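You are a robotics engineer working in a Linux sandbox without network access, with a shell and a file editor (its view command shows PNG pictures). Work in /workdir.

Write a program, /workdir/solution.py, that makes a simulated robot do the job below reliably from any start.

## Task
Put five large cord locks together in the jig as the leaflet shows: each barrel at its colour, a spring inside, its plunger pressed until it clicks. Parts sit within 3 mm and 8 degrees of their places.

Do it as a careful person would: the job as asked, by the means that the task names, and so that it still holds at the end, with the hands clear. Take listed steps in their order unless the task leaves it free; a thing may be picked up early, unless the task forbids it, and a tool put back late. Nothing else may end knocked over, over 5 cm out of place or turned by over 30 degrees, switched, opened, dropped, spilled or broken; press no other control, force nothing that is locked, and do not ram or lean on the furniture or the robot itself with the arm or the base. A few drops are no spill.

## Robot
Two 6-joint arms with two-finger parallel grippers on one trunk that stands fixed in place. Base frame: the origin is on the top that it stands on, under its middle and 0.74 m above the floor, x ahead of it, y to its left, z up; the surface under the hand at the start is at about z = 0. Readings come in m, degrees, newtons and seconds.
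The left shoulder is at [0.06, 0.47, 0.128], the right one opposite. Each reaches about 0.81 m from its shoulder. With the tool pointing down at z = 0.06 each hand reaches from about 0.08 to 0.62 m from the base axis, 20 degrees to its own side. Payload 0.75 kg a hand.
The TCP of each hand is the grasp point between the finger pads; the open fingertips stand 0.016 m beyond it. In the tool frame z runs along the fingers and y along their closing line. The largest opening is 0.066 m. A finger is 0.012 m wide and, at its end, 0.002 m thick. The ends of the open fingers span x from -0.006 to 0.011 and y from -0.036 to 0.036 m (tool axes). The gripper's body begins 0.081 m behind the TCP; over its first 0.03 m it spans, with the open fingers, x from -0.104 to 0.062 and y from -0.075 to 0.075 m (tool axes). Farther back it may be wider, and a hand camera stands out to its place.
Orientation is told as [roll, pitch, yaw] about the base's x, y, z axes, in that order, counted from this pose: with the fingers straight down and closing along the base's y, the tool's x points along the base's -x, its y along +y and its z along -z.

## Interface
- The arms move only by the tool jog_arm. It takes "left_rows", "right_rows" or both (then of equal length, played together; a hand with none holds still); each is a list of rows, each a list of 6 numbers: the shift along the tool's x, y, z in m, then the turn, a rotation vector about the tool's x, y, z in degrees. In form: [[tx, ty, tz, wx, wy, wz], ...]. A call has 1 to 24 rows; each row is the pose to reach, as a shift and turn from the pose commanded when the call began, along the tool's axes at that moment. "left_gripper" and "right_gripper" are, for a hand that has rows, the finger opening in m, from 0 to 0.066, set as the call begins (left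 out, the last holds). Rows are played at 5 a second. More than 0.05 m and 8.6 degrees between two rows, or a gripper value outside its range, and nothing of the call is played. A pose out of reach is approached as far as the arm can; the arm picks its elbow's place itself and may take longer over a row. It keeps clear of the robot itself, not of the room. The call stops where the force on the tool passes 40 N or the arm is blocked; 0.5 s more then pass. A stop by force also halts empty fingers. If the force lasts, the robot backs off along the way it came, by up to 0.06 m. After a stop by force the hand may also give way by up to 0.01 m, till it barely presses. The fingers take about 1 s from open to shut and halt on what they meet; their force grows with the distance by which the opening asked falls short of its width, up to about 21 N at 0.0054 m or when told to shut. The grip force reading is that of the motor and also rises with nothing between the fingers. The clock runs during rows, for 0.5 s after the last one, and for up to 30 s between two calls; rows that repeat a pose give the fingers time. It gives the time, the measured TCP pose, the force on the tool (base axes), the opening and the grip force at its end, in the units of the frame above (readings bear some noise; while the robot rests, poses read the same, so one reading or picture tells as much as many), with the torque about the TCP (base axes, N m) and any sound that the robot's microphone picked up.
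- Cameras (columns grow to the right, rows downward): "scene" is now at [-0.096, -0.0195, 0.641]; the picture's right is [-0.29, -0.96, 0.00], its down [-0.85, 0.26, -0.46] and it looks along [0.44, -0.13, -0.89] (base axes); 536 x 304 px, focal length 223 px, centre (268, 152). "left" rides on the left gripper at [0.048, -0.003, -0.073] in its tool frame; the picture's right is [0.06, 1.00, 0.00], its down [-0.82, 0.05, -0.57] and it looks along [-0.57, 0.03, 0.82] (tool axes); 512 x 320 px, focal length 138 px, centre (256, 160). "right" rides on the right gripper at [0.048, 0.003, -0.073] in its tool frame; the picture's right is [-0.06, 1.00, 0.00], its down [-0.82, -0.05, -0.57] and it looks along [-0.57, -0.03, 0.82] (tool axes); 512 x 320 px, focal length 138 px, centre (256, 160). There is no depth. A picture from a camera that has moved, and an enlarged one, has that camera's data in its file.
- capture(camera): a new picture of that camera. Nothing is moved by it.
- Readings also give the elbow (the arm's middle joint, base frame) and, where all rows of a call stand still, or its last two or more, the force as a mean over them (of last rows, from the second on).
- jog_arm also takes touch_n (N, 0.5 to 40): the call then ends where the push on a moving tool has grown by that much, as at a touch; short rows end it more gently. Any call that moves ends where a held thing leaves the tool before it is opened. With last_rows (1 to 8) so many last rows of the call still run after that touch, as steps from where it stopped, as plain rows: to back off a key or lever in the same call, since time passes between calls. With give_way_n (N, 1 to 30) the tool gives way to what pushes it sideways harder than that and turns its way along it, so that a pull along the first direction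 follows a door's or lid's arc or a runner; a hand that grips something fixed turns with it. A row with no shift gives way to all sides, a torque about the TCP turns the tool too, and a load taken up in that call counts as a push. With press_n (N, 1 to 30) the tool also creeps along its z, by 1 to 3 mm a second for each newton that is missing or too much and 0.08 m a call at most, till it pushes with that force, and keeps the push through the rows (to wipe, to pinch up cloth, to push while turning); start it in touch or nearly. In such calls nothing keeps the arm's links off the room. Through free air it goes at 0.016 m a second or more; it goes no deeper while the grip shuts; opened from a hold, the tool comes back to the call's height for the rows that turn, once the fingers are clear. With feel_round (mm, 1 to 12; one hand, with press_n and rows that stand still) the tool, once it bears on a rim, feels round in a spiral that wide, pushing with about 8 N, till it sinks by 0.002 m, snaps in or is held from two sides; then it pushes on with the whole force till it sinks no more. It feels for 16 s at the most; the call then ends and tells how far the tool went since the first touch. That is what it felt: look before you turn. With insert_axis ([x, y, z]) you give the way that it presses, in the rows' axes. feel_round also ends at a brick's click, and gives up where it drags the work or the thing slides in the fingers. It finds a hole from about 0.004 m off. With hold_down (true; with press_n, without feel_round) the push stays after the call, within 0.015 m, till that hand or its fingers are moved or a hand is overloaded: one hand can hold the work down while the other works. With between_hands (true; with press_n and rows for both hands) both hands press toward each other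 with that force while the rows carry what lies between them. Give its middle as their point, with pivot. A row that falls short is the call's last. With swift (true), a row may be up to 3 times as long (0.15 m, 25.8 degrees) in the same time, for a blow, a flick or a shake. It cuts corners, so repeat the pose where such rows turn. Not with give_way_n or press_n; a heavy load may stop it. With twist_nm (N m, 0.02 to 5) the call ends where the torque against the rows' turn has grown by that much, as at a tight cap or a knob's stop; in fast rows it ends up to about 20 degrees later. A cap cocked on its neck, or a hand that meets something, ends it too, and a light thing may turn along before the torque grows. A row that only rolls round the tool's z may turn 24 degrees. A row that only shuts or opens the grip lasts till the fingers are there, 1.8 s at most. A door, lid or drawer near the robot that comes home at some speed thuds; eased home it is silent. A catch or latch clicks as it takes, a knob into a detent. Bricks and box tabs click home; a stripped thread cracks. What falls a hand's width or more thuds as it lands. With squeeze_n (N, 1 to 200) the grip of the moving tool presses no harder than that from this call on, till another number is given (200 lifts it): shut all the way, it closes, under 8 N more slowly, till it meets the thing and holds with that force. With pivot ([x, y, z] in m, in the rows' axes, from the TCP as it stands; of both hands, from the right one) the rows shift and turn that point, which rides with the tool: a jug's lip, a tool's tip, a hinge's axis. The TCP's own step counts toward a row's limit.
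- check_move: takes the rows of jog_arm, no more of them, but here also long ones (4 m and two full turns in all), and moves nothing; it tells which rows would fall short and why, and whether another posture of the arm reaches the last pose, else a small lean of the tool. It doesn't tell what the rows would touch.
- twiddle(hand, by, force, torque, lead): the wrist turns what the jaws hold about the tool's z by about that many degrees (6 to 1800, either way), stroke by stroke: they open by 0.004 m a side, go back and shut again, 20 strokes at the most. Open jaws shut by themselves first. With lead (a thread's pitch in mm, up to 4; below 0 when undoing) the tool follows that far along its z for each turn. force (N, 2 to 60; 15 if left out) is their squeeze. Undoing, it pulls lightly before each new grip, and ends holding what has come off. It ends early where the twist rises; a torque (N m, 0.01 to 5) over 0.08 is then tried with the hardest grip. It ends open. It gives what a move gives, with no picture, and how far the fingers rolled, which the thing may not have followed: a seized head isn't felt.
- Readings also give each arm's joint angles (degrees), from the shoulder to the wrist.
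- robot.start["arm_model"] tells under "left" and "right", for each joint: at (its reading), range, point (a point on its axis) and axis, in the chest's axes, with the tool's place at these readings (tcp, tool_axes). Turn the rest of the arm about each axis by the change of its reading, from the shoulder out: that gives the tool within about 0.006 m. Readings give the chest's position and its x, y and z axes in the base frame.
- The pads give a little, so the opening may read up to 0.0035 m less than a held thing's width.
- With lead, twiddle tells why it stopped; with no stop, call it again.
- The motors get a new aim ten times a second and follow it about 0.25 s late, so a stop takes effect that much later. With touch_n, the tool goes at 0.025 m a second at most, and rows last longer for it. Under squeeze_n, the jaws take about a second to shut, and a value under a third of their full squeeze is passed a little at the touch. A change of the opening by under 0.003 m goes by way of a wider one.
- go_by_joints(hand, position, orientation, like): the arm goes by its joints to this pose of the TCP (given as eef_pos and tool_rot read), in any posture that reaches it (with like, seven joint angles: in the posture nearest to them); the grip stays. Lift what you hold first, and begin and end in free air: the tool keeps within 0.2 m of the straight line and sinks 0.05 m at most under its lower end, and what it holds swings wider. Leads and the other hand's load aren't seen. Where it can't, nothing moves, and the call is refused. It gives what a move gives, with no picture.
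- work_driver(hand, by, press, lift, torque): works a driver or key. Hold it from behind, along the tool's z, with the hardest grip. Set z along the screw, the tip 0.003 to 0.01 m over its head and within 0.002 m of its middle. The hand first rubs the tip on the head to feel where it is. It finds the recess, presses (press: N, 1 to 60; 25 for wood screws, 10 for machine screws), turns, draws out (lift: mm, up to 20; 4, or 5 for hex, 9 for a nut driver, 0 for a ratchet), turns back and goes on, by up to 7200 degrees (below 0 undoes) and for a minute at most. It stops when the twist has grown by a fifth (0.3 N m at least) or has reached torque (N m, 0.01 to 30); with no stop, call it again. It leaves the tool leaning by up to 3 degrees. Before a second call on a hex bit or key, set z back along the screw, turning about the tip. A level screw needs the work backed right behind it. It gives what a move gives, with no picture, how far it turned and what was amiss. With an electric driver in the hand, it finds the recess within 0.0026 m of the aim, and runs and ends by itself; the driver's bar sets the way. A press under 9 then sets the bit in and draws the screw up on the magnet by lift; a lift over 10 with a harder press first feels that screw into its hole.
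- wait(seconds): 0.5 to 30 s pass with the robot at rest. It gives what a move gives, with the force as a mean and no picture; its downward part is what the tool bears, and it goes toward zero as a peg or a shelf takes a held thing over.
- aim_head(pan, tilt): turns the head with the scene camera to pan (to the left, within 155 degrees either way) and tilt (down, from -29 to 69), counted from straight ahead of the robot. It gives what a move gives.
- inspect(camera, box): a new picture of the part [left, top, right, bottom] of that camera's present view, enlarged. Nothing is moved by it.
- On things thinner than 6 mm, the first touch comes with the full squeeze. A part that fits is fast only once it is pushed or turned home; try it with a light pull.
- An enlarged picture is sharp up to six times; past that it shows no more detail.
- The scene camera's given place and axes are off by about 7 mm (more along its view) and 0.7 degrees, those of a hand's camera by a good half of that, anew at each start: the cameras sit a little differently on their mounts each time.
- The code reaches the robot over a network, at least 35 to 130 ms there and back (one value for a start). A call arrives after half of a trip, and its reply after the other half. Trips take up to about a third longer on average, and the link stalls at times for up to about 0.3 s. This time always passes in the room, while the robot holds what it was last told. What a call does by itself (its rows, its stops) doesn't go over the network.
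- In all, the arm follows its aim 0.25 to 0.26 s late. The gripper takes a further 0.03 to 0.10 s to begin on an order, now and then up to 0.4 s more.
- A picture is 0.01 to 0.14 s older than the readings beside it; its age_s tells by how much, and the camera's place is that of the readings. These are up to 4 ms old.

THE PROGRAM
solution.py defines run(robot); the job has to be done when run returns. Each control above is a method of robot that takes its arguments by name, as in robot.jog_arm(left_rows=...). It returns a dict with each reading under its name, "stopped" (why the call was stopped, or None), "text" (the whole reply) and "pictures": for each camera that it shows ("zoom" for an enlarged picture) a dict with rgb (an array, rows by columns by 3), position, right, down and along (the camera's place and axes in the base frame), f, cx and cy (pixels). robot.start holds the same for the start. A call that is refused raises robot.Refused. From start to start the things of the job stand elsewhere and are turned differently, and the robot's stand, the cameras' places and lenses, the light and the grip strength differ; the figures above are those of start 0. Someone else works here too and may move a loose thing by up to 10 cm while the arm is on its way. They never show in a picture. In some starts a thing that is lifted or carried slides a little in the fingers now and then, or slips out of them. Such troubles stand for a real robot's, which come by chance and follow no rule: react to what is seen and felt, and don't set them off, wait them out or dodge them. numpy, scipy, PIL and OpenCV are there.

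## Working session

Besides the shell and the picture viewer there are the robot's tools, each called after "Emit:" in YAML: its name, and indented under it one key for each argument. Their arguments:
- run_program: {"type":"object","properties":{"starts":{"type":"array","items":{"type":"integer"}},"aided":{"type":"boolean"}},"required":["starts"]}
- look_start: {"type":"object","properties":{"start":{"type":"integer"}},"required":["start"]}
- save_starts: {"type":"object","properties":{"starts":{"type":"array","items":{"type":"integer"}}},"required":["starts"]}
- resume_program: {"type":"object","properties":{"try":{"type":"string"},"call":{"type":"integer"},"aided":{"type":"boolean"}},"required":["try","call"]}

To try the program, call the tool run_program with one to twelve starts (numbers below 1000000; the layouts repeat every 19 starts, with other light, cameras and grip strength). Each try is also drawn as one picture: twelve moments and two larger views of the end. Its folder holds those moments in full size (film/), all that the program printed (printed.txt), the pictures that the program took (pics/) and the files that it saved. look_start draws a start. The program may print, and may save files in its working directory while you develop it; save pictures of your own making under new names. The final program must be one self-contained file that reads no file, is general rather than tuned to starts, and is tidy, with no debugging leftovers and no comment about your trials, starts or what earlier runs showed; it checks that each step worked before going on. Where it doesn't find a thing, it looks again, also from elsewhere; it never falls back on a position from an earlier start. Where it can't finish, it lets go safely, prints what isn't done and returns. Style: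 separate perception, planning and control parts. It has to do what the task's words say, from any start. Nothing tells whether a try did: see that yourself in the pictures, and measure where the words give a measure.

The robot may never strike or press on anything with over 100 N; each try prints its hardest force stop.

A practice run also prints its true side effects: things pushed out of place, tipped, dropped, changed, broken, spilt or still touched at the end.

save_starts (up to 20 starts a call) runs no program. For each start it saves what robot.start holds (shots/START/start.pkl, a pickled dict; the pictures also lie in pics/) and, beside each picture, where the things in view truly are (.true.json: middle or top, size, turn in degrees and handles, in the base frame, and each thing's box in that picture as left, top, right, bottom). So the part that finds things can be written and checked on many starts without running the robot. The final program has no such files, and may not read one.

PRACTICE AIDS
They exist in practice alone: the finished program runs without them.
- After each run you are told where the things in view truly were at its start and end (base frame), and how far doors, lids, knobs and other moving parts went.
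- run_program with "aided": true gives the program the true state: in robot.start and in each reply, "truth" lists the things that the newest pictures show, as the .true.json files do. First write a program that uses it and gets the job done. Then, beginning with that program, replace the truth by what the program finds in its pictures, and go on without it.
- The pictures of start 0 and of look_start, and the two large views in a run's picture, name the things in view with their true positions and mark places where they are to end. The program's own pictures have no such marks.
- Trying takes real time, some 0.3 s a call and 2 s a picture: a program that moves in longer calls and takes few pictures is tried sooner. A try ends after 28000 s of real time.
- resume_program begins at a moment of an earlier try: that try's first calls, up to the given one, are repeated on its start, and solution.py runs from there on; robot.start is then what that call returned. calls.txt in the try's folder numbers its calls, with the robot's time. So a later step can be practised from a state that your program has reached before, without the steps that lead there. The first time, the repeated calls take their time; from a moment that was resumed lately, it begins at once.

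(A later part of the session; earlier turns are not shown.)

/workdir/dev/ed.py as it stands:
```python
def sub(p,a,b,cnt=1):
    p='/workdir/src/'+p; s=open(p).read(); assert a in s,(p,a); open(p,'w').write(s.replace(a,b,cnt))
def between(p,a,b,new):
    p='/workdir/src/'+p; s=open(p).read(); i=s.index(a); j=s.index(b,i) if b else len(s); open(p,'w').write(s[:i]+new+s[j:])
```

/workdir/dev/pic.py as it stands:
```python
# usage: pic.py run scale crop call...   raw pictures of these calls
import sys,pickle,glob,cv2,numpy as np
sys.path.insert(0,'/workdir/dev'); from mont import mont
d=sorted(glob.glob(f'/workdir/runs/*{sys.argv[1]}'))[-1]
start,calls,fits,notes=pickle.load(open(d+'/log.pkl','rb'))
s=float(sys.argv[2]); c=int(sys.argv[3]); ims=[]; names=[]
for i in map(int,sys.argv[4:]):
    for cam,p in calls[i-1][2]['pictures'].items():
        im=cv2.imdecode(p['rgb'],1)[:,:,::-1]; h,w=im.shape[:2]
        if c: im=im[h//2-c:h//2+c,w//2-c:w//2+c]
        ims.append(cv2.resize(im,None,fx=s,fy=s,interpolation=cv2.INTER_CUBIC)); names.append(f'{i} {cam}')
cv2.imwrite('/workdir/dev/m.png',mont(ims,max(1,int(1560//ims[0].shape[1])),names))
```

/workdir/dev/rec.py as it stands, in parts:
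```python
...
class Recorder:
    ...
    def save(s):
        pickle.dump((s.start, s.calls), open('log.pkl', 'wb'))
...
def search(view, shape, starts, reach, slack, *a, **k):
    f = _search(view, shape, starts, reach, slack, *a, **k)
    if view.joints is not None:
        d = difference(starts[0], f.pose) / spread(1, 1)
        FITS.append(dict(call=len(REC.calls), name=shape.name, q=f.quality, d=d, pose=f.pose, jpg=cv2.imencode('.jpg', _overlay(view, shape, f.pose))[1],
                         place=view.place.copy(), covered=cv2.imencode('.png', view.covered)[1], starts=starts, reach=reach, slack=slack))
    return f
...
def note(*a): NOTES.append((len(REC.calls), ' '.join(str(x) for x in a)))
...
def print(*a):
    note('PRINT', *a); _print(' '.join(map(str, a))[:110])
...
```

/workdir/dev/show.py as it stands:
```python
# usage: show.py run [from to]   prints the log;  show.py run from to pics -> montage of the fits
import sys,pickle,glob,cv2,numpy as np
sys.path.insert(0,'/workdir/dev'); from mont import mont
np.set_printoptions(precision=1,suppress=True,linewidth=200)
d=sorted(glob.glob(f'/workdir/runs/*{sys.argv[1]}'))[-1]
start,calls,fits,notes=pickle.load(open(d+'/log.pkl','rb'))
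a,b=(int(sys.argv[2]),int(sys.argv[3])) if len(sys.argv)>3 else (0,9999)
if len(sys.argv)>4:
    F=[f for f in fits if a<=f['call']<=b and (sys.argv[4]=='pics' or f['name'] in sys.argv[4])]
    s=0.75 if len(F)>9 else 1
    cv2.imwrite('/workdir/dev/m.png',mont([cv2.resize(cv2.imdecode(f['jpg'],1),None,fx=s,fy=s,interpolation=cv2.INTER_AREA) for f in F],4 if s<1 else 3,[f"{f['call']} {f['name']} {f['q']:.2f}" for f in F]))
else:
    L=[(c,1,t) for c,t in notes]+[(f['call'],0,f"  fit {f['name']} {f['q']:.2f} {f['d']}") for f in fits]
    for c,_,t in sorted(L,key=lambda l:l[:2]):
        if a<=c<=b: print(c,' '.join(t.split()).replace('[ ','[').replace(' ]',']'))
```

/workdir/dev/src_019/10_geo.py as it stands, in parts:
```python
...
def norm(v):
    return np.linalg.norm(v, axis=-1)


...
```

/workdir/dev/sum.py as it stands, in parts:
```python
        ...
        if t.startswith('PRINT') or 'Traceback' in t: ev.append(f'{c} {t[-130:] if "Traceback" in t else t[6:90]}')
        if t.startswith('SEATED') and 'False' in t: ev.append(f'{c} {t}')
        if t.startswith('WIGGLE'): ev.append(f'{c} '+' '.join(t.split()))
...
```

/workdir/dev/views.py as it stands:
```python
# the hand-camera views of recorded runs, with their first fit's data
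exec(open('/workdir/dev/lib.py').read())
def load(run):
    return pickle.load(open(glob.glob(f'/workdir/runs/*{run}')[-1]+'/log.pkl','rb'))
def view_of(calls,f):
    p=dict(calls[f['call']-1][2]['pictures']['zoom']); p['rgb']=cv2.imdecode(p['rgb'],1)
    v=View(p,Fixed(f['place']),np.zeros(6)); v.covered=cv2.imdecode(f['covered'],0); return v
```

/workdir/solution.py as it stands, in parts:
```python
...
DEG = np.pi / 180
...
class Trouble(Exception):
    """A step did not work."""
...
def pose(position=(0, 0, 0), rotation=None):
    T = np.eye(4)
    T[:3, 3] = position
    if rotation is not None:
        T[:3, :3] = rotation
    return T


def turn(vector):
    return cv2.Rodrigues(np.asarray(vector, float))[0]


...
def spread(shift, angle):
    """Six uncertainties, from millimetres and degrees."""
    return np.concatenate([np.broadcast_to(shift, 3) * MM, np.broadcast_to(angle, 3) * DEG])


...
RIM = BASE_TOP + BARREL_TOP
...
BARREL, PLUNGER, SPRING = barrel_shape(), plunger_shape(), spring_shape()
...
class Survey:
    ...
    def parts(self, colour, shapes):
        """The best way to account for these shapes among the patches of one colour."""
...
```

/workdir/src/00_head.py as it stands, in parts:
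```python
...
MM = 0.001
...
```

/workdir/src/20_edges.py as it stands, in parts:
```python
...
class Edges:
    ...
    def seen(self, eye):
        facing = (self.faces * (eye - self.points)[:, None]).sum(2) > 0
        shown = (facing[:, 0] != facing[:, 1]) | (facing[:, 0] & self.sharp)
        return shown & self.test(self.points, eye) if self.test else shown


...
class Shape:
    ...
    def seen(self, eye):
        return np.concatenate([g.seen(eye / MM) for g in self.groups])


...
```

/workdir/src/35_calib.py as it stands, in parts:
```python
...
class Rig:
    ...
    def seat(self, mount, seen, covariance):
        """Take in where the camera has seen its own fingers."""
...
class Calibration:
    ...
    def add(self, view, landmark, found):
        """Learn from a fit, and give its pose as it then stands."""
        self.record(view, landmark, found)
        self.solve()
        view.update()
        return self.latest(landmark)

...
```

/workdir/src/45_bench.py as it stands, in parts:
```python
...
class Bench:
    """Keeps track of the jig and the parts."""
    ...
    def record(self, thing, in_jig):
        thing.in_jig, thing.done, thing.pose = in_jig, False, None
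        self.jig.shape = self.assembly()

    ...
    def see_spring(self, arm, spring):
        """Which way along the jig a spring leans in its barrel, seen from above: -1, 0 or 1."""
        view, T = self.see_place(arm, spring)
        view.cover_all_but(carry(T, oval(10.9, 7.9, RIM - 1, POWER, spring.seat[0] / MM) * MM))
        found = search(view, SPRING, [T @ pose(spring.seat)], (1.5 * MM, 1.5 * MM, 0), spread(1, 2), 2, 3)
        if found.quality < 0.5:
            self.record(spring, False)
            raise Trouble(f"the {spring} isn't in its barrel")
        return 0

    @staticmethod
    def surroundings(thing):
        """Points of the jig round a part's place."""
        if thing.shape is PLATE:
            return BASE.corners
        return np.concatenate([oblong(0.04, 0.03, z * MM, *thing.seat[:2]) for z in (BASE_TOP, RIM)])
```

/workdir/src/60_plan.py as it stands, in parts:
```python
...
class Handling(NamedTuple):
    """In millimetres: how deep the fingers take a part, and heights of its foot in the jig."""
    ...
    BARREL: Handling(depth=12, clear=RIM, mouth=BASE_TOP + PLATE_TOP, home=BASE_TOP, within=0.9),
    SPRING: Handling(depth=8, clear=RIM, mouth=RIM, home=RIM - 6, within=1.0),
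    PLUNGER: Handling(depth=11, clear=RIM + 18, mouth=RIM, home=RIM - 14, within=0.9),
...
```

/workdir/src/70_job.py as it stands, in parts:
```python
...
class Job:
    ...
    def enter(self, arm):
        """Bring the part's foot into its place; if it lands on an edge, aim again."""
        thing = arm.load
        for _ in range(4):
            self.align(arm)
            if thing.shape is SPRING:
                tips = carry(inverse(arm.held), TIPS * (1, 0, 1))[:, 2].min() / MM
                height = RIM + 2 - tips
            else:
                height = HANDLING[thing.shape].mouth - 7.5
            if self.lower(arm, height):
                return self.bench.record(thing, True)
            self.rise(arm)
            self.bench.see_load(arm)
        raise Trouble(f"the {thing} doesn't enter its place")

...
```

```bash
cd /workdir; cat > dev/drops.py <<'E'
# for each spring drop: true offset from the barrel (along, across), foot height at release, tilt before and after
exec(open('/workdir/dev/views.py').read())
import re
rows=[]
for d in sorted(glob.glob(f'/workdir/runs/{sys.argv[1]}_*')):
    s,c,F,n=pickle.load(open(d+'/log.pkl','rb')); seen=set()
    for f in F:
        if f['name']!='spring' or f['starts'][0][2,3]>0.03 or f['starts'][0][2,3]<0.015 or f['call'] in seen: continue
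        seen.add(f['call']); call=f['call']; seat=f['starts'][0]
        after=[x for x in c[call-1][2]['truth'] if 'spring' in x['name'] and 0.045>x['centre'][2]>0.02 and norm(np.array(x['centre'][:2])-seat[:2,3])<0.018]
        g=[g for g in F if g['call']<call and g['name']=='spring'][-1]
        tr=c[g['call']-1][2]['truth']; sp=[x for x in tr if 'spring' in x['name'] and x['centre'][2]>0.05]
        if not sp or not after: continue
        sp=sp[0]; bs=[x for k in range(g['call']-1,call) for x in c[k][2].get('truth',[]) if 'barrel' in x['name'] and norm(np.array(x['centre'][:2])-sp['centre'][:2])<0.01]
        side=[k for k in('left','right') if c[g['call']-1][1]['camera']==k][0]
        k=[k for k in range(g['call'],call) if side+'_gripper' in c[k][1]][0]
        move=np.array(c[k-1][2][side+'_eef_pos'])-c[g['call']-1][2][side+'_eef_pos']
        p=np.array(sp['centre'])+move; off=(p-bs[0]['centre'])/MM
        tag=[t for cc,t in n if t.startswith('EXP') and cc<call][-1:]
        rows.append((d.split('_')[-1],call,side[0],off[1],off[0],p[2]/MM-7.5,sp['tilt'],after[0]['tilt'],tag))
for r in sorted(rows,key=lambda r:abs(r[3])):
    if r[7]>3 or len(sys.argv)>2: print('%s %d %s along %.1f across %.1f foot %.1f tilt %d -> %d %s'%r)
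A=np.array([r[3:8] for r in rows]); print(len(A),'mean',A.mean(0),'std',A.std(0)); ok=A[A[:,4]<=3]; print('ok along',np.sort(abs(ok[:,0]))[-12:],'across',np.sort(abs(ok[:,1]))[-8:],'foot',np.sort(ok[:,2])[-8:])
E
python dev/drops.py '01[89]'
```

```text
Traceback (most recent call last):
  File "/workdir/dev/drops.py", line 8, in <module>
    if f['name']!='spring' or f['starts'][0][2,3]>0.03 or f['starts'][0][2,3]<0.015 or f['call'] in seen: continue
                              ~^^^^^^^^^^
KeyError: 'starts'
```

```bash
cd /workdir; sed -i "s/f\['starts'\]\[0\]/f['pose']/g" dev/drops.py; python dev/drops.py '01[89]'
```

```text
Traceback (most recent call last):
  File "/workdir/dev/drops.py", line 17, in <module>
    move=np.array(c[k-1][2][side+'_eef_pos'])-c[g['call']-1][2][side+'_eef_pos']
                                              ~~~~~~~~~~~~~~~~~^^^^^^^^^^^^^^^^^
KeyError: 'left_eef_pos'
```

```bash
cd /workdir; python - <<'E'
s=open('dev/drops.py').read()
s=s.replace("-c[g['call']-1][2][side+'_eef_pos']","-[x[2] for x in c[:g['call']] if side+'_eef_pos' in x[2]][-1][side+'_eef_pos']")
open('dev/drops.py','w').write(s)
E
python dev/drops.py '01[89]'
```

```text
Traceback (most recent call last):
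  File "/workdir/dev/drops.py", line 17, in <module>
    move=np.array(c[k-1][2][side+'_eef_pos'])-[x[2] for x in c[:g['call']] if side+'_eef_pos' in x[2]][-1][side+'_eef_pos']
                  ~~~~~~~~~^^^^^^^^^^^^^^^^^
KeyError: 'right_eef_pos'
```

```bash
cd /workdir; sed -i "s/move=np.array(c\[k-1\]/move=np.array(c[k]/" dev/drops.py; python dev/drops.py '01[89]'
```

```text
start16 407 r along 0.1 across 0.1 foot 49.2 tilt 3 -> 30 []
start14 342 r along -1.2 across 0.2 foot 48.0 tilt 0 -> 30 []
start11 370 l along 1.9 across -1.6 foot 42.4 tilt 1 -> 24 []
70 mean [-0.1   0.05 44.13  1.27  1.2 ] std [1.26 1.   2.18 0.96 5.7 ]
ok along [1.7 1.9 1.9 2.  2.1 2.2 2.3 2.4 2.6 2.9 3.1 3.3] across [1.7 1.7 1.7 1.8 1.8 1.8 1.9 3.5] foot [46.4 46.8 46.9 46.9 47.1 47.2 47.4 51.6]
```

```bash
cd /workdir; cat > /tmp/e5.py <<'E'
exec(open('/workdir/dev/ed.py').read())
between('45_bench.py','''        found = search(view, SPRING, [T @ pose(spring.seat)]''','    @staticmethod','''        qualities = {}
        for lean in (0, -1, 1):
            cocked = pose((-2 * MM * lean, 0, 5 * MM * abs(lean)), turn((0, 30 * DEG * lean, 0)))
            found = search(view, SPRING, [T @ pose(spring.seat) @ cocked], (MM, MM, 0), spread(1, 3), 2, 3)
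            qualities[lean] = found.quality + 0.06 * abs(lean)
        if max(qualities.values()) < 0.5:
            self.record(spring, False)
            raise Trouble(f"the {spring} isn't in its barrel")
        return max(qualities, key=qualities.get)

''')
sub('60_plan.py','SPRING: Handling(depth=8,','SPRING: Handling(depth=7,')
sub('70_job.py','height = RIM + 2 - tips','height = RIM + 1.5 - tips')
E
python /tmp/e5.py
cat > dev/x_full.py <<'E'
_check = Job.check
def check(self, arm, thing):
    _check(self, arm, thing); note('SEATED', thing, thing.done, thing.flaw, 'clicked' if thing.clicked else '')
Job.check = check
_seated = Bench.see_seated
def see_seated(self, arm, thing):
    g = _seated(self, arm, thing); note('gap', thing, round(g / MM, 1)); return g
Bench.see_seated = see_seated
_print2 = print
def print(*a):
    t = traceback.format_exc()
    if 'Trouble' not in t.splitlines()[-1] and 'NoneType: None' not in t: note(t)
    _print2(*a)
_run = run
def run(robot):
    robot = record(robot)
    try: _run(robot)
    except Exception:
        note(traceback.format_exc()); _print2(traceback.format_exc()[-150:])
    robot.save()
E
cat > dev/x_spring.py <<'E'
_over = Job.over_seat
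def provoked(job, thing): return thing is not None and thing.shape is SPRING and job.bench.parts.index(thing) in (7, 9)
def over_seat(self, arm, height, aside=0.0):
    if not provoked(self, arm.load): return _over(self, arm, height, aside)
    s = 1 if self.bench.parts.index(arm.load) == 7 else -1
    return pose(self.bench.jig.pose[:3, :3] @ (s * 2.2 * MM, 0, 0)) @ _over(self, arm, max(height, RIM), aside)
Job.over_seat = over_seat
_bh = Job.bring_home
def bring_home(self, arm):
    note('EXP', provoked(self, arm.load)); _bh(self, arm)
Job.bring_home = bring_home
_fetch = Job.fetch
def fetch(self, thing):
    if self.bench.parts.index(thing) == 6 and thing.tries == 1:
        arm = self.out[0]; t = self.bench.parts[10]
        note('EMPTY')
        try: self.check(arm, t)
        except Trouble: pass
        t.done = False
    _fetch(self, thing)
Job.fetch = fetch
E
dev/build.sh dev/rec.py dev/x_full.py dev/x_spring.py
cat > dev/fake.py <<'E'
# runs solution.py against a kinematic stand-in without pictures, only to catch slips of the pen up to the first picture
import sys,pickle,glob,cv2,numpy as np
start,calls,fits,notes=pickle.load(open('/workdir/runs/019_start3/log.pkl','rb'))
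G={'__name__':'sol'}; exec(open('/workdir/solution.py').read(),G)
tiles=[c for c in calls if c[0]=='inspect']; last=[c[2] for c in calls if c[0]=='go_by_joints'][1]
class R:
    class Refused(Exception): pass
    def __init__(s): s.start=start; s.i=0; s.n=0
    def __getattr__(s,n):
        def call(**k):
            s.n+=1
            if s.n>120: raise SystemExit('end')
            if n=='inspect':
                r=dict(tiles[s.i%12 if k['camera']=='scene' else 12][2]); s.i+=k['camera']=='scene'
                r['pictures']={c:{**p,'rgb':cv2.imdecode(p['rgb'],1)} for c,p in r['pictures'].items()}; return r
            return dict(last,pictures={})
        return call
G['Recorder'].save=lambda s:None
try: G['run'](R())
finally:
    for c,t in G['NOTES']:
        if 'Traceback' in t: print(t)
E
python dev/fake.py 2>&1 | tail -20
```

```text
Again: the base isn't where it was.
Again: the base isn't where it was.
Again: the base isn't where it was.
Again: the base isn't where it was.
Again: the base isn't where it was.
end
```

Emit:
run_program:
  starts: [17,18,7,8,12,6]
  aided: true

```text
start 17: the program ran to its end; ended at 1086 s after 656 calls; force stops 0; side effects: none; picture: runs/020_start17/film.png
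truly, at the start (base frame, m): jig base middle [0.34, 0.055, 0.019], turned -90.0 degrees; nest plate middle [0.17, 0.066, 0.007], turned -116.0 degrees; red lock barrel middle [0.348, 0.259, 0.016], turned -133.0 degrees; yellow lock barrel middle [0.336, 0.314, 0.016], turned 15.0 degrees; green lock barrel middle [0.224, 0.3, 0.016], turned 51.0 degrees; blue lock barrel middle [0.416, 0.158, 0.016], turned 53.0 degrees; large coil spring middle [0.428, -0.049, 0.008], turned 49.0 degrees; white lock barrel middle [0.285, 0.219, 0.016], turned -159.0 degrees; large coil spring middle [0.458, -0.094, 0.008], turned -31.0 degrees; red lock plunger middle [0.35, -0.193, 0.016], turned -96.0 degrees; yellow lock plunger middle [0.333, -0.264, 0.016], turned 157.0 degrees; green lock plunger middle [0.154, -0.099, 0.016], turned -110.0 degrees; blue lock plunger middle [0.272, -0.209, 0.016], turned 140.0 degrees; white lock plunger middle [0.392, -0.121, 0.016], turned -39.0 degrees; leaflet middle [0.609, 0.055, 0.133], turned -90.0 degrees; barrel carton middle [0.65, -0.285, 0.043], turned -86.0 degrees
truly, at the end (base frame, m): jig base middle [0.34, 0.055, 0.019], turned -90.0 degrees; nest plate middle [0.338, 0.055, 0.025], turned -90.0 degrees; red lock barrel middle [0.341, 0.127, 0.034], turned 90.0 degrees; yellow lock barrel middle [0.341, 0.092, 0.034], turned -90.0 degrees; green lock barrel middle [0.341, 0.055, 0.034], turned -90.0 degrees; blue lock barrel middle [0.341, 0.019, 0.034], turned -90.0 degrees; large coil spring middle [0.341, 0.019, 0.028], turned 105.0 degrees; white lock barrel middle [0.34, -0.017, 0.034], turned -90.0 degrees; red lock plunger middle [0.341, 0.127, 0.051], turned 90.0 degrees; yellow lock plunger middle [0.341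, 0.092, 0.051], turned 91.0 degrees; green lock plunger middle [0.341, 0.055, 0.051], turned -90.0 degrees; blue lock plunger middle [0.341, 0.019, 0.051], turned -90.0 degrees; white lock plunger middle [0.34, -0.017, 0.051], turned 90.0 degrees; large gear middle [0.27, -0.55, 0.018], turned -90.0 degrees; idler gear middle [0.33, -0.465, 0.005], turned -90.0 degrees; spindle gear middle [0.375, -0.55, 0.038], turned -90.0 degrees
Again: the right arm can't reach that far.
All five locks are put together.

start 18: the program ran to its end; ended at 921 s after 551 calls; force stops 0; side effects: none; picture: runs/020_start18/film.png
truly, at the start (base frame, m): jig base middle [0.34, -0.045, 0.019], turned -90.0 degrees; nest plate middle [0.232, -0.148, 0.007], turned -100.0 degrees; red lock barrel middle [0.436, 0.312, 0.016], turned 0.0 degrees; large coil spring middle [0.367, 0.123, 0.008], turned 8.0 degrees; yellow lock barrel middle [0.223, 0.062, 0.016], turned -28.0 degrees; green lock barrel middle [0.12, 0.168, 0.016], turned -75.0 degrees; large coil spring middle [0.421, 0.007, 0.008], turned 6.0 degrees; blue lock barrel middle [0.419, 0.089, 0.016], turned 28.0 degrees; large coil spring middle [0.406, -0.083, 0.008], turned -34.0 degrees; white lock barrel middle [0.359, 0.223, 0.016], turned -105.0 degrees; large coil spring middle [0.449, -0.09, 0.008], turned 179.0 degrees; red lock plunger middle [0.413, -0.228, 0.016], turned 92.0 degrees; yellow lock plunger middle [0.493, -0.315, 0.016], turned 94.0 degrees; green lock plunger middle [0.259, -0.351, 0.016], turned -99.0 degrees; blue lock plunger middle [0.308, -0.361, 0.016], turned -88.0 degrees; white lock plunger middle [0.335, -0.209, 0.016], turned 42.0 degrees
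truly, at the end (base frame, m): jig base middle [0.34, -0.045, 0.019], turned -90.0 degrees; nest plate middle [0.338, -0.045, 0.025], turned -90.0 degrees; red lock barrel middle [0.34, 0.026, 0.034], turned -88.0 degrees; yellow lock barrel middle [0.34, -0.009, 0.034], turned -90.0 degrees; green lock barrel middle [0.34, -0.045, 0.034], turned 89.0 degrees; large coil spring middle [0.34, -0.009, 0.028], turned 1.0 degrees; blue lock barrel middle [0.341, -0.081, 0.034], turned -90.0 degrees; large coil spring middle [0.341, -0.081, 0.028], turned -145.0 degrees; white lock barrel middle [0.341, -0.117, 0.034], turned 90.0 degrees; large coil spring middle [0.34, -0.117, 0.028], turned 0.0 degrees; red lock plunger middle [0.34, 0.026, 0.051], turned -85.0 degrees; yellow lock plunger middle [0.34, -0.009, 0.051], turned -90.0 degrees; green lock plunger middle [0.34, -0.045, 0.051], turned 90.0 degrees; blue lock plunger middle [0.341, -0.081, 0.051], turned 90.0 degrees; white lock plunger middle [0.341, -0.117, 0.051], turned -90.0 degrees; idler gear middle [0.33, -0.565, 0.005], turned -90.0 degrees
All five locks are put together.

start 7: the program ran to its end; ended at 854 s after 556 calls; force stops 0; side effects: none; picture: runs/020_start7/film.png
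truly, at the start (base frame, m): jig base middle [0.34, 0.155, 0.019], turned -90.0 degrees; nest plate middle [0.093, 0.182, 0.007], turned -84.0 degrees; red lock barrel middle [0.287, 0.455, 0.016], turned -99.0 degrees; yellow lock barrel middle [0.268, 0.307, 0.016], turned -168.0 degrees; green lock barrel middle [0.202, 0.293, 0.016], turned -46.0 degrees; large coil spring middle [0.451, 0.188, 0.008], turned 132.0 degrees; blue lock barrel middle [0.382, 0.419, 0.016], turned -63.0 degrees; white lock barrel middle [0.294, 0.364, 0.016], turned -107.0 degrees; large coil spring middle [0.41, 0.05, 0.008], turned 163.0 degrees; red lock plunger middle [0.454, 0.004, 0.016], turned -164.0 degrees; yellow lock plunger middle [0.288, -0.175, 0.016], turned -14.0 degrees; green lock plunger middle [0.146, -0.014, 0.016], turned 152.0 degrees; blue lock plunger middle [0.291, -0.007, 0.016], turned 18.0 degrees; white lock plunger middle [0.333, -0.082, 0.016], turned -109.0 degrees; leaflet middle [0.609, 0.155, 0.133], turned -90.0 degrees; idler gear middle [0.33, -0.365, 0.005], turned -90.0 degrees
truly, at the end (base frame, m): jig base middle [0.34, 0.155, 0.019], turned -90.0 degrees; nest plate middle [0.338, 0.155, 0.025], turned -90.0 degrees; red lock barrel middle [0.34, 0.226, 0.034], turned 90.0 degrees; yellow lock barrel middle [0.341, 0.19, 0.034], turned 90.0 degrees; large coil spring middle [0.341, 0.118, 0.028], turned 5.0 degrees; blue lock barrel middle [0.34, 0.118, 0.034], turned -90.0 degrees; white lock barrel middle [0.34, 0.083, 0.034], turned -90.0 degrees; large coil spring middle [0.34, 0.084, 0.028], turned 176.0 degrees; red lock plunger middle [0.34, 0.226, 0.051], turned -90.0 degrees; yellow lock plunger middle [0.341, 0.19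, 0.051], turned -90.0 degrees; green lock plunger middle [0.341, 0.154, 0.051], turned 90.0 degrees; blue lock plunger middle [0.34, 0.118, 0.051], turned 90.0 degrees; white lock plunger middle [0.34, 0.083, 0.051], turned -90.0 degrees; large gear middle [0.27, -0.45, 0.018], turned -90.0 degrees; spindle gear middle [0.375, -0.45, 0.038], turned -90.0 degrees; idler gear middle [0.33, -0.365, 0.005], turned -90.0 degrees
Again: the spring for the yellow lock isn't where it was.
All five locks are put together.

start 8: the program ran to its end; ended at 993 s after 576 calls; force stops 0; side effects: none; picture: runs/020_start8/film.png
truly, at the start (base frame, m): jig base middle [0.29, -0.045, 0.019], turned -90.0 degrees; nest plate middle [0.121, -0.04, 0.007], turned -72.0 degrees; red lock barrel middle [0.309, 0.355, 0.016], turned -52.0 degrees; large coil spring middle [0.384, 0.083, 0.008], turned 13.0 degrees; yellow lock barrel middle [0.242, 0.247, 0.016], turned -160.0 degrees; large coil spring middle [0.377, 0.027, 0.008], turned 41.0 degrees; green lock barrel middle [0.106, 0.204, 0.016], turned 82.0 degrees; large coil spring middle [0.387, -0.117, 0.008], turned -75.0 degrees; blue lock barrel middle [0.411, 0.184, 0.016], turned -114.0 degrees; large coil spring middle [0.356, -0.011, 0.008], turned -159.0 degrees; white lock barrel middle [0.339, 0.184, 0.016], turned 149.0 degrees; large coil spring middle [0.372, -0.15, 0.008], turned 129.0 degrees; red lock plunger middle [0.343, -0.203, 0.016], turned -179.0 degrees; yellow lock plunger middle [0.127, -0.203, 0.016], turned -174.0 degrees; green lock plunger middle [0.214, -0.156, 0.016], turned 32.0 degrees; blue lock plunger middle [0.17, -0.241, 0.016], turned -89.0 degrees
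truly, at the end (base frame, m): jig base middle [0.29, -0.045, 0.019], turned -90.0 degrees; nest plate middle [0.288, -0.045, 0.025], turned -90.0 degrees; red lock barrel middle [0.29, 0.028, 0.034], turned 90.0 degrees; large coil spring middle [0.29, 0.027, 0.028], turned -126.0 degrees; yellow lock barrel middle [0.291, -0.009, 0.034], turned -91.0 degrees; large coil spring middle [0.291, -0.009, 0.028], turned -63.0 degrees; green lock barrel middle [0.291, -0.045, 0.034], turned -91.0 degrees; large coil spring middle [0.291, -0.081, 0.028], turned 169.0 degrees; blue lock barrel middle [0.291, -0.08, 0.034], turned 89.0 degrees; large coil spring middle [0.291, -0.045, 0.028], turned 86.0 degrees; white lock barrel middle [0.291, -0.117, 0.034], turned -91.0 degrees; large coil spring middle [0.291, -0.117, 0.028], turned 48.0 degrees; red lock plunger middle [0.29, 0.028, 0.051], turned -91.0 degrees; yellow lock plunger middle [0.291, -0.009, 0.051], turned 90.0 degrees; green lock plunger middle [0.291, -0.045, 0.051], turned -91.0 degrees; blue lock plunger middle [0.291, -0.08, 0.051], turned 89.0 degrees
Again: the nest plate isn't where it was.
All five locks are put together.

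start 12: the program ran to its end; ended at 885 s after 566 calls; force stops 0; side effects: none; picture: runs/020_start12/film.png
truly, at the start (base frame, m): jig base middle [0.34, 0.255, 0.019], turned -90.0 degrees; nest plate middle [0.122, 0.173, 0.007], turned -128.0 degrees; red lock barrel middle [0.326, 0.515, 0.016], turned -66.0 degrees; yellow lock barrel middle [0.194, 0.343, 0.016], turned -72.0 degrees; green lock barrel middle [0.239, 0.481, 0.016], turned -30.0 degrees; blue lock barrel middle [0.425, 0.428, 0.016], turned 80.0 degrees; white lock barrel middle [0.32, 0.423, 0.016], turned -32.0 degrees; red lock plunger middle [0.396, 0.012, 0.016], turned -52.0 degrees; yellow lock plunger middle [0.306, 0.039, 0.016], turned -34.0 degrees; green lock plunger middle [0.262, 0.214, 0.016], turned 142.0 degrees; blue lock plunger middle [0.145, -0.039, 0.016], turned 179.0 degrees; white lock plunger middle [0.245, 0.145, 0.016], turned 146.0 degrees; spindle gear middle [0.375, -0.35, 0.038], turned -90.0 degrees; thumb nut middle [0.45, -0.34, 0.008], turned -90.0 degrees; leaflet middle [0.609, -0.565, 0.133], turned -90.0 degrees; large gear middle [0.27, -0.35, 0.018], turned -90.0 degrees
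truly, at the end (base frame, m): jig base middle [0.34, 0.255, 0.019], turned -90.0 degrees; nest plate middle [0.338, 0.255, 0.025], turned -90.0 degrees; red lock barrel middle [0.341, 0.327, 0.034], turned -90.0 degrees; yellow lock barrel middle [0.341, 0.291, 0.034], turned -90.0 degrees; green lock barrel middle [0.341, 0.255, 0.034], turned -89.0 degrees; blue lock barrel middle [0.341, 0.219, 0.034], turned -90.0 degrees; white lock barrel middle [0.341, 0.182, 0.034], turned -90.0 degrees; red lock plunger middle [0.341, 0.327, 0.051], turned 90.0 degrees; yellow lock plunger middle [0.341, 0.291, 0.051], turned 90.0 degrees; green lock plunger middle [0.341, 0.255, 0.051], turned 90.0 degrees; blue lock plunger middle [0.341, 0.219, 0.051], turned 89.0 degrees; white lock plunger middle [0.341, 0.182, 0.051], turned -91.0 degrees; gear bridge middle [0.235, -0.553, 0.005], turned -88.0 degrees; large gear middle [0.27, -0.35, 0.018], turned -90.0 degrees; spindle gear middle [0.375, -0.35, 0.038], turned -90.0 degrees; idler gear middle [0.33, -0.265, 0.005], turned -90.0 degrees
All five locks are put together.

start 6: the program ran to its end; ended at 983 s after 564 calls; force stops 0; side effects: none; picture: runs/020_start6/film.png
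truly, at the start (base frame, m): jig base middle [0.34, -0.045, 0.019], turned -90.0 degrees; nest plate middle [0.101, -0.119, 0.007], turned 96.0 degrees; red lock barrel middle [0.418, 0.268, 0.016], turned -61.0 degrees; yellow lock barrel middle [0.279, 0.185, 0.016], turned 86.0 degrees; green lock barrel middle [0.219, 0.249, 0.016], turned -95.0 degrees; large coil spring middle [0.423, -0.008, 0.008], turned 11.0 degrees; blue lock barrel middle [0.469, 0.164, 0.016], turned 71.0 degrees; white lock barrel middle [0.266, 0.128, 0.016], turned -172.0 degrees; red lock plunger middle [0.428, -0.26, 0.016], turned 20.0 degrees; yellow lock plunger middle [0.446, -0.208, 0.016], turned 17.0 degrees; green lock plunger middle [0.313, -0.217, 0.016], turned -6.0 degrees; blue lock plunger middle [0.172, -0.299, 0.016], turned -37.0 degrees; white lock plunger middle [0.253, -0.292, 0.016], turned -85.0 degrees; leaflet middle [0.609, -0.045, 0.133], turned -90.0 degrees
truly, at the end (base frame, m): jig base middle [0.34, -0.045, 0.019], turned -90.0 degrees; nest plate middle [0.338, -0.045, 0.025], turned -90.0 degrees; red lock barrel middle [0.341, 0.027, 0.034], turned 90.0 degrees; yellow lock barrel middle [0.341, -0.008, 0.034], turned -91.0 degrees; green lock barrel middle [0.341, -0.045, 0.034], turned 90.0 degrees; large coil spring middle [0.341, -0.008, 0.028], turned 91.0 degrees; blue lock barrel middle [0.341, -0.081, 0.034], turned -91.0 degrees; white lock barrel middle [0.34, -0.116, 0.034], turned 91.0 degrees; red lock plunger middle [0.341, 0.027, 0.051], turned 90.0 degrees; yellow lock plunger middle [0.341, -0.008, 0.051], turned 89.0 degrees; green lock plunger middle [0.341, -0.045, 0.051], turned 90.0 degrees; blue lock plunger middle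 [0.341, -0.081, 0.051], turned -90.0 degrees; white lock plunger middle [0.34, -0.116, 0.051], turned 91.0 degrees; idler gear middle [0.33, -0.565, 0.005], turned -90.0 degrees; large gear middle [0.27, -0.65, 0.018], turned -90.0 degrees; spindle gear middle [0.375, -0.65, 0.038], turned -90.0 degrees
Again: the spring for the white lock isn't where it was.
All five locks are put together.
```

```bash
cd /workdir; python dev/sum.py 020 | cut -c1-150; python dev/drops.py 020 all | awk '/True/ || !/-> 0/' | cut -c1-100
```

```text
020_start6 564 minq fing:0.93@26 base:0.53@39 nest:0.68@34 jig:0.62@233 barr:0.68@202 spri:0.02@360 plun:0.64@530
    [('snap', 5)] [] Fmax 20
    83 WIGGLE 0.003 [-0.1 -0.4 -0.4] F [-0.7 -2. 17.3]
    84 WIGGLE 0.005 [ -0.7 -1. -16.3] F [5.4 7.7 1.8]
    93 SEATED nest plate True False 
    123 SEATED red barrel True False 
    155 SEATED yellow barrel True False 
    178 WIGGLE 0.003 [ 0.1 -0.2 -10.6] F [ 3.9 -6.3 5.8]
    183 SEATED green barrel True False 
    212 SEATED blue barrel True False 
    245 SEATED white barrel True False 
    367 Again: the spring for the white lock isn't where it was.
    435 SEATED red plunger True False clicked
    464 SEATED yellow plunger True False clicked
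    492 SEATED green plunger True False clicked
    519 SEATED blue plunger True False clicked
    560 SEATED white plunger True False clicked
    564 All five locks are put together.
020_start7 556 minq fing:0.93@43 base:0.5@46 nest:0.72@56 jig:0.66@552 barr:0.73@147 spri:0.08@253 plun:0.63@378
    [('snap', 5)] [] Fmax 20
    88 SEATED nest plate True False 
    117 SEATED red barrel True False 
    143 SEATED yellow barrel True False 
    168 SEATED green barrel True False 
    194 SEATED blue barrel True False 
    222 SEATED white barrel True False 
    253 Again: the spring for the yellow lock isn't where it was.
    369 red plunger left cost 4.3 lean 30
    404 SEATED red plunger True False clicked
    404 yellow plunger right cost 4.2 lean 0 relay
    454 SEATED yellow plunger True False clicked
    486 SEATED green plunger True False clicked
    513 SEATED blue plunger True False clicked
    552 SEATED white plunger True False clicked
    556 All five locks are put together.
020_start8 576 minq fing:0.97@26 base:0.63@47 nest:0.12@64 jig:0.6@559 barr:0.66@238 spri:0.03@391 plun:0.72@515
    [('snap', 5)] [] Fmax 21
    64 Again: the nest plate isn't where it was.
    118 SEATED nest plate True False 
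    153 SEATED red barrel True False 
    178 SEATED yellow barrel True False 
    207 SEATED green barrel True False 
    230 WIGGLE 0.003 [ -0.6 1.4 -10.2] F [ 2. -4.9 2.1]
    234 SEATED blue barrel True False 
    260 WIGGLE 0.003 [ 0.1 -3.5 1.3] F [ 0.1 2.9 13.9]
    261 WIGGLE 0.005 [ -1.4 2.2 -13.1] F [ 1.5 -1.4 6.1]
    271 SEATED white barrel True False 
    373 SEATED spring for the blue lock False -1 
    449 SEATED red plunger True False clicked
    479 SEATED yellow plunger True False clicked
    512 SEATED green plunger True False clicked
    541 SEATED blue plunger True False clicked
    572 SEATED white plunger True False clicked
    576 All five locks are put together.
020_start12 566 minq fing:0.95@45 base:0.58@53 nest:0.74@34 jig:0.62@552 barr:0.79@171 spri:0.01@344 plun:0.71@486
    [('snap', 5)] [] Fmax 20
    91 SEATED nest plate True False 
    121 SEATED red barrel True False 
    151 SEATED yellow barrel True False 
    182 SEATED green barrel True False 
    212 SEATED blue barrel True False 
    238 SEATED white barrel True False 
    380 SEATED spring for the white lock False 1 
    383 SEATED spring for the white lock False 1 
    416 SEATED white barrel True False 
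    446 SEATED red plunger True False clicked
    481 SEATED yellow plunger True False clicked
    509 SEATED green plunger True False clicked
    534 SEATED blue plunger True False clicked
    562 SEATED white plunger True False clicked
    566 All five locks are put together.
020_start17 656 minq fing:0.97@26 base:0.57@47 nest:0.7@34 jig:0.63@76 barr:0.7@136 spri:0.01@402 plun:0.62@636
    [('snap', 5)] [] Fmax 16
    92 SEATED nest plate True False 
    124 SEATED red barrel True False 
    154 SEATED yellow barrel True False 
    180 SEATED green barrel True False 
    211 SEATED blue barrel True False 
    252 SEATED white barrel True False 
    443 red plunger right cost 3.5 lean 30
    464 Again: the right arm can't reach that far.
    518 SEATED red plunger True False clicked
    556 SEATED yellow plunger True False clicked
    590 SEATED green plunger True False clicked
    623 SEATED blue plunger True False clicked
    652 SEATED white plunger True False clicked
    656 All five locks are put together.
020_start18 551 minq fing:0.97@26 base:0.67@47 nest:0.69@34 jig:0.62@532 barr:0.64@102 spri:0.02@362 plun:0.64@407
    [('snap', 5)] [] Fmax 19
    88 SEATED nest plate True False 
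    119 SEATED red barrel True False 
    155 SEATED yellow barrel True False 
    183 SEATED green barrel True False 
    205 WIGGLE 0.003 [ -0.5 0.1 -11.3] F [ 6.6 -9.8 5.8]
    210 SEATED blue barrel True False 
    241 SEATED white barrel True False 
    426 SEATED red plunger True False clicked
    453 SEATED yellow plunger True False clicked
    485 SEATED green plunger True False clicked
    519 SEATED blue plunger True False clicked
    547 SEATED white plunger True False clicked
    551 All five locks are put together.Traceback (most recent call last):
  File "/workdir/dev/drops.py", line 11, in <module>
    g=[g for g in F if g['call']<call and g['name']=='spring'][-1]
      ~~~~~~~~~~~~~~~~~~~~~~~~~~~~~~~~~~~~~~~~~~~~~~~~~~~~~~~~^^^^
IndexError: list index out of range
```

```bash
cd /workdir; sed -i "s/if t.startswith('SEATED') and 'False' in t/if t.startswith('SEATED') and ' True' not in t.replace('False True','')/" dev/sum.py; sed -i "s/    g=\[g for g in F if g\['call'\]<call and g\['name'\]=='spring'\]\[-1\]/    g=([None]+[g for g in F if g['call']<call and g['name']=='spring'])[-1]\n        if g is None: continue/" dev/drops.py;  python dev/drops.py 020 all | awk '/True/ || !/-> 0/' | cut -c1-100; python - <<'E'
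import pickle,glob
for d in sorted(glob.glob('/workdir/runs/020_*')):
    s,c,F,n=pickle.load(open(d+'/log.pkl','rb')); by={}
    for f in F:
        if f['name']=='spring': by.setdefault(f['call'],[]).append(round(float(f['q']),2))
    print(d[-7:],[(k,v) for k,v in by.items() if len(v)==3]); print('   gaps',[t.split()[-1] for cc,t in n if t.startswith('gap')])
E
python dev/show.py 020_start17 443 470 | cut -c1-120
```

```text
start18 297 l along -0.0 across 0.4 foot 49.7 tilt 1 -> 0 ['EXP True']
start8 373 r along 0.1 across -1.1 foot 45.7 tilt 2 -> 18 ['EXP True']
start12 380 l along -0.6 across -0.5 foot 39.7 tilt 7 -> 34 ['EXP False']
start18 347 r along -1.0 across -0.5 foot 45.2 tilt 1 -> 0 ['EXP True']
start17 313 l along 1.2 across 1.2 foot 53.0 tilt 2 -> 0 ['EXP True']
start6 345 r along 1.3 across 1.3 foot 46.9 tilt 0 -> 0 ['EXP True']
start17 387 r along 1.6 across -0.6 foot 48.2 tilt 1 -> 0 ['EXP True']
start7 295 l along -2.4 across 0.2 foot 48.2 tilt 0 -> 0 ['EXP True']
start12 331 l along 2.5 across -0.1 foot 46.9 tilt 3 -> 0 ['EXP True']
start12 286 l along -3.2 across 0.0 foot 41.9 tilt 2 -> 0 ['EXP True']
start6 297 r along -3.5 across -0.3 foot 45.7 tilt 1 -> 0 ['EXP True']
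start7 346 l along 3.7 across 0.0 foot 51.7 tilt 3 -> 0 ['EXP True']
start8 322 l along -4.2 across 1.3 foot 45.7 tilt 4 -> 0 ['EXP True']
30 mean [-0.46  0.08 44.91  1.73  1.73] std [1.81 1.13 3.12 1.34 6.81]
ok along [1.3 1.3 1.6 1.7 1.7 2.4 2.5 3.2 3.5 3.7 4.2 4.4] across [1.2 1.3 1.3 1.3 1.3 1.6 2.1 3.8] 
start12 [(240, [0.72, 0.56, 0.51]), (265, [0.79, 0.62, 0.51]), (286, [0.93, 0.63, 0.57]), (310, [0.95, 0.59, 0.59]), (331, [0.87, 0.58, 0.58]), (380, [0.75, 0.6, 0.85]), (383, [0.77, 0.68, 0.88]), (419, [0.89, 0.53, 0.51])]
   gaps ['2.8', '0.5', '0.5', '0.2', '0.1', '1.1', '0.4', '0.5', '0.4', '1.1', '1.4', '1.7', '1.7', '1.6']
start17 [(254, [0.56, 0.35, 0.32]), (285, [0.89, 0.51, 0.55]), (313, [0.95, 0.5, 0.52]), (354, [0.86, 0.5, 0.52]), (387, [0.96, 0.48, 0.51]), (443, [0.96, 0.6, 0.53])]
   gaps ['1.8', '0.7', '0.6', '0.2', '-0.5', '1.1', '1.9', '2.1', '1.1', '1.0', '2.1']
start18 [(243, [0.33, 0.22, 0.25]), (272, [0.87, 0.51, 0.53]), (297, [0.84, 0.52, 0.46]), (326, [0.84, 0.61, 0.54]), (347, [0.94, 0.65, 0.59]), (392, [0.95, 0.59, 0.59])]
   gaps ['2.5', '0.9', '1.5', '-1.0', '-1.0', '0.4', '2.5', '2.5', '2.0', '1.5', '2.3']
_start6 [(247, [0.38, 0.34, 0.37]), (272, [0.85, 0.55, 0.6]), (297, [0.91, 0.5, 0.53]), (321, [0.81, 0.56, 0.59]), (345, [0.95, 0.55, 0.5]), (410, [0.97, 0.57, 0.56])]
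   gaps ['2.5', '0.6', '1.1', '-1.4', '-0.5', '0.4', '1.1', '1.7', '1.0', '1.3', '1.4']
_start7 [(224, [0.73, 0.58, 0.47]), (248, [0.88, 0.55, 0.62]), (295, [0.94, 0.62, 0.6]), (323, [0.86, 0.61, 0.56]), (346, [0.85, 0.57, 0.63]), (369, [0.96, 0.62, 0.6])]
   gaps ['1.7', '0.7', '1.0', '0.8', '0.7', '0.9', '2.8', '2.0', '1.0', '0.6', '3.0']
_start8 [(273, [0.58, 0.48, 0.47]), (296, [0.87, 0.58, 0.58]), (322, [0.92, 0.59, 0.54]), (353, [0.97, 0.61, 0.54]), (373, [0.63, 0.65, 0.51]), (376, [0.79, 0.65, 0.58]), (417, [0.95, 0.66, 0.55])]
   gaps ['1.6', '0.9', '-0.1', '0.5', '-0.6', '0.3', '2.1', '1.8', '1.1', '1.7', '1.8']
443 fit jig 0.72 [0.1 0.1 0.3 0.4 0.3 -0.]
443 fit spring 0.96 [0.5 0. 0.2 -0.5 0.2 -0.2]
443 fit spring 0.60 [-0.9 -0.2 0.7 -0.9 5.1 -0.3]
443 fit spring 0.53 [0.4 -0.3 0.6 1.5 0.3 -0.]
443 SEATED spring for the white lock True 0
443 PLAN red plunger right cost 3.5 lean 30 at [348.1 -191.8]
445 land r [-0.8 -0.1 -1.6] [-0.1 0.3 0.] q [52. 29. 77. -15. 99. -32.]
446 fit plunger 0.91 [-0.9 0.7 -0.5 0. 0. -1.6]
447 land r [0.1 0.2 -0.9] [0.2 0.1 -0.3] q [52. 33. 81. -15. 91. -29.]
448 fit plunger 0.71 [-0.2 0.5 0.3 0. 0.1 -0.2]
449 glide r [0.2 -1. -0.2] [-0.1 0.3 -0.3] F [1.3 2.2 2.] w 33.4
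450 glide r [0.1 -0.6 0.1] [-0.1 0.2 0.2] F [0.8 1.1 3.] w 33.4
451 glide r [0.2 -0.5 0.6] [-0.1 -0. 0.3] F [0.1 1.1 3.8] w 33.4
453 glide r [-2.5 -1.9 -1.1] [-0.5 0.6 0.1] F [-0.3 0.2 -5.3] w 18.5
454 fit plunger 0.86 [-0.9 -0.1 0.4 0.3 1.1 0.2]
454 held [-1.1 0.1 19.4] [28.9 -0.4]
456 land r [-1.2 -0.5 -6.9] [0.4 -0.8 -0.1] q [60. 50. 37. 15. 68. 149.]
457 fit plunger 0.75 [-0. -0.1 0.1 -0.1 0.2 0.3]
457 held [-1.1 -0. 19.3] [28.6 -0.3]
458 fit jig 0.81 [0.6 -0.3 1.2 0.2 -1. 0.5]
459 land r [-1.3 -1.4 -3.5] [-0. -0.3 0.2] q [61. 50. 43. 15. 63. 148.]
460 land r [2.1 0.4 3.2] [-0.1 0.2 0.1] q [60. 51. 40. 15. 64. 148.]
461 land r [-1. -0.2 -1.] [0.2 -0.3 0.2] q [61. 51. 41. 15. 64. 149.]
462 land r [0.2 0.5 -0.4] [-0.2 0.1 -0.1] q [61. 50. 42. 15. 63. 148.]
463 fit plunger 0.80 [-2.9 -0. 0. -0. 5.7 -0.3]
463 held [0.1 -0. 20.] [22.9 -0.1]
464 fit jig 0.73 [0. -0.1 0.3 -0. 0.1 -0.]
464 PRINT Again: the right arm can't reach that far.
466 glide r [-1. -1.9 10.4] [-0.1 0.2 -0.1] F [5.1 8. 2.3] w 18.5
467 land r [-0.1 -1.3 -4.7] [0.7 -0.1 0.] q [66. 34. 64. 21. 91. 66.]
468 fit plunger 0.85 [1.9 0. 0.1 0. -3.5 0.1]
468 held [-0.8 0. 19.5] [26.4 -0.2]
469 land r [-0.5 0.7 2.1] [-0.3 0. 0.1] q [65. 39. 71. 25. 82. 60.]
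470 glide r [-0.6 0.6 -1.2] [-0.1 0.2 -0.] F [1. 1.3 3.2] w 18.5
```

```bash
cd /workdir; cat > dev/lands.py <<'E'
import pickle,glob,re,sys,numpy as np
np.set_printoptions(precision=1,suppress=True,linewidth=200)
rows=[]; glides=[]
for d in sorted(glob.glob(f'/workdir/runs/{sys.argv[1]}_*')):
    s,c,F,n=pickle.load(open(d+'/log.pkl','rb')); k=0; prev=None; on=False
    for call,t in n:
        on|=t.startswith('PLAN')
        if not on: continue
        v=np.array(list(map(float,re.findall(r'-?\d+\.?\d*',t))))
        if t.startswith('land'):
            q=v[6:]; k=k+1 if prev is not None and abs(q-prev)[[0,5]].max()<8 and lastkind=='land' else 0
            rows.append((k,q[2],v[2],np.hypot(*v[:2]))); prev=q; lastkind='land'
        if t.startswith('glide'):
            if lastkind=='land': glides.append((prev[2],v[2],np.hypot(*v[:2]),v[8]))
            lastkind='glide'
R=np.array(rows); G=np.array(glides)
for lo,hi in ((0,42),(42,52),(52,70),(70,100),(100,180)):
    m=(R[:,1]>=lo)&(R[:,1]<hi); out=f'q3 {lo}-{hi}:'
    for k in (0,1,2):
        x=R[m&((R[:,0]==k) if k<2 else R[:,0]>=2)]
        if len(x): out+=f'  k{k} n{len(x)} z {x[:,2].mean():.1f}±{x[:,2].std():.1f} min {x[:,2].min():.1f} xy {np.median(x[:,3]):.1f}'
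    g=G[(G[:,0]>=lo)&(G[:,0]<hi)&(G[:,3]>-1)]
    if len(g): out+=f' | glide n{len(g)} z {g[:,1].mean():.1f}±{g[:,1].std():.1f} min {g[:,1].min():.1f} xy {np.median(g[:,2]):.1f}'
    print(out)
E
python dev/lands.py 019; python dev/lands.py 020; python dev/pic.py 020_start12 1.5 100 240 380 419; cp dev/m.png dev/m1.png;  python dev/pic.py 020_start7 1.5 100 224 248; cp dev/m.png dev/m2.png; python dev/pic.py 020_start8 1.5 100 273 373 376; python - <<'E'
import cv2,numpy as np
ims=[cv2.imread(f'/workdir/dev/{n}.png') for n in('m1','m2','m')]
w=[900,600,900]; a=np.hstack([ims[0][:300,:900],ims[1][:300,:600]]); b=np.hstack([ims[2][:300,:900],np.zeros((300,600,3),np.uint8)]); cv2.imwrite('/workdir/dev/m.png',np.vstack([a,b]))
E
```

```text
q3 0-42:  k0 n18 z -7.4±2.1 min -11.4 xy 2.0  k1 n4 z -6.5±2.0 min -9.9 xy 1.4  k2 n46 z -0.5±4.3 min -8.9 xy 1.1 | glide n4 z -2.0±1.8 min -4.9 xy 1.0
q3 42-52:  k0 n43 z -6.6±1.8 min -10.9 xy 1.7  k1 n24 z -5.3±1.2 min -7.7 xy 1.7  k2 n93 z -0.8±1.8 min -5.6 xy 0.8 | glide n21 z -1.6±2.1 min -6.1 xy 0.8
q3 52-70:  k0 n95 z -4.6±1.6 min -8.8 xy 1.6  k1 n83 z -4.6±1.5 min -9.2 xy 1.7  k2 n252 z -0.8±1.7 min -6.0 xy 1.0 | glide n74 z -1.0±2.0 min -7.7 xy 0.7
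q3 70-100:  k0 n146 z -3.1±1.3 min -6.3 xy 1.6  k1 n117 z -2.9±1.2 min -6.9 xy 1.5  k2 n365 z -0.7±1.3 min -5.7 xy 1.0 | glide n116 z -0.5±1.2 min -4.1 xy 0.7
q3 100-180:  k0 n69 z -1.1±0.9 min -3.0 xy 1.2  k1 n82 z -1.1±1.1 min -4.1 xy 1.3  k2 n117 z -0.3±0.9 min -3.1 xy 0.9 | glide n80 z -0.0±0.8 min -2.3 xy 0.7
q3 0-42:  k0 n3 z -8.0±1.6 min -10.2 xy 2.2  k2 n2 z 1.1±2.1 min -1.0 xy 1.6
q3 42-52:  k0 n10 z -5.6±3.3 min -9.8 xy 1.4  k1 n5 z -0.0±1.9 min -3.5 xy 1.0  k2 n9 z 0.0±1.6 min -3.8 xy 0.7 | glide n3 z 3.9±4.6 min 0.6 xy 1.1
q3 52-70:  k0 n66 z -4.4±1.8 min -8.1 xy 1.6  k1 n46 z 0.2±1.8 min -6.7 xy 0.8  k2 n73 z 0.2±1.4 min -3.0 xy 0.9 | glide n44 z -1.1±1.8 min -5.5 xy 0.7
q3 70-100:  k0 n115 z -2.8±1.3 min -5.9 xy 1.4  k1 n86 z -0.0±1.7 min -5.6 xy 1.0  k2 n136 z 0.1±1.2 min -5.5 xy 0.9 | glide n82 z -0.6±1.5 min -8.7 xy 0.7
q3 100-180:  k0 n62 z -1.2±1.1 min -4.7 xy 1.2  k1 n65 z 0.0±0.9 min -3.3 xy 0.9  k2 n62 z 0.1±0.8 min -2.4 xy 0.7 | glide n66 z -0.1±0.8 min -2.0 xy 0.6
```

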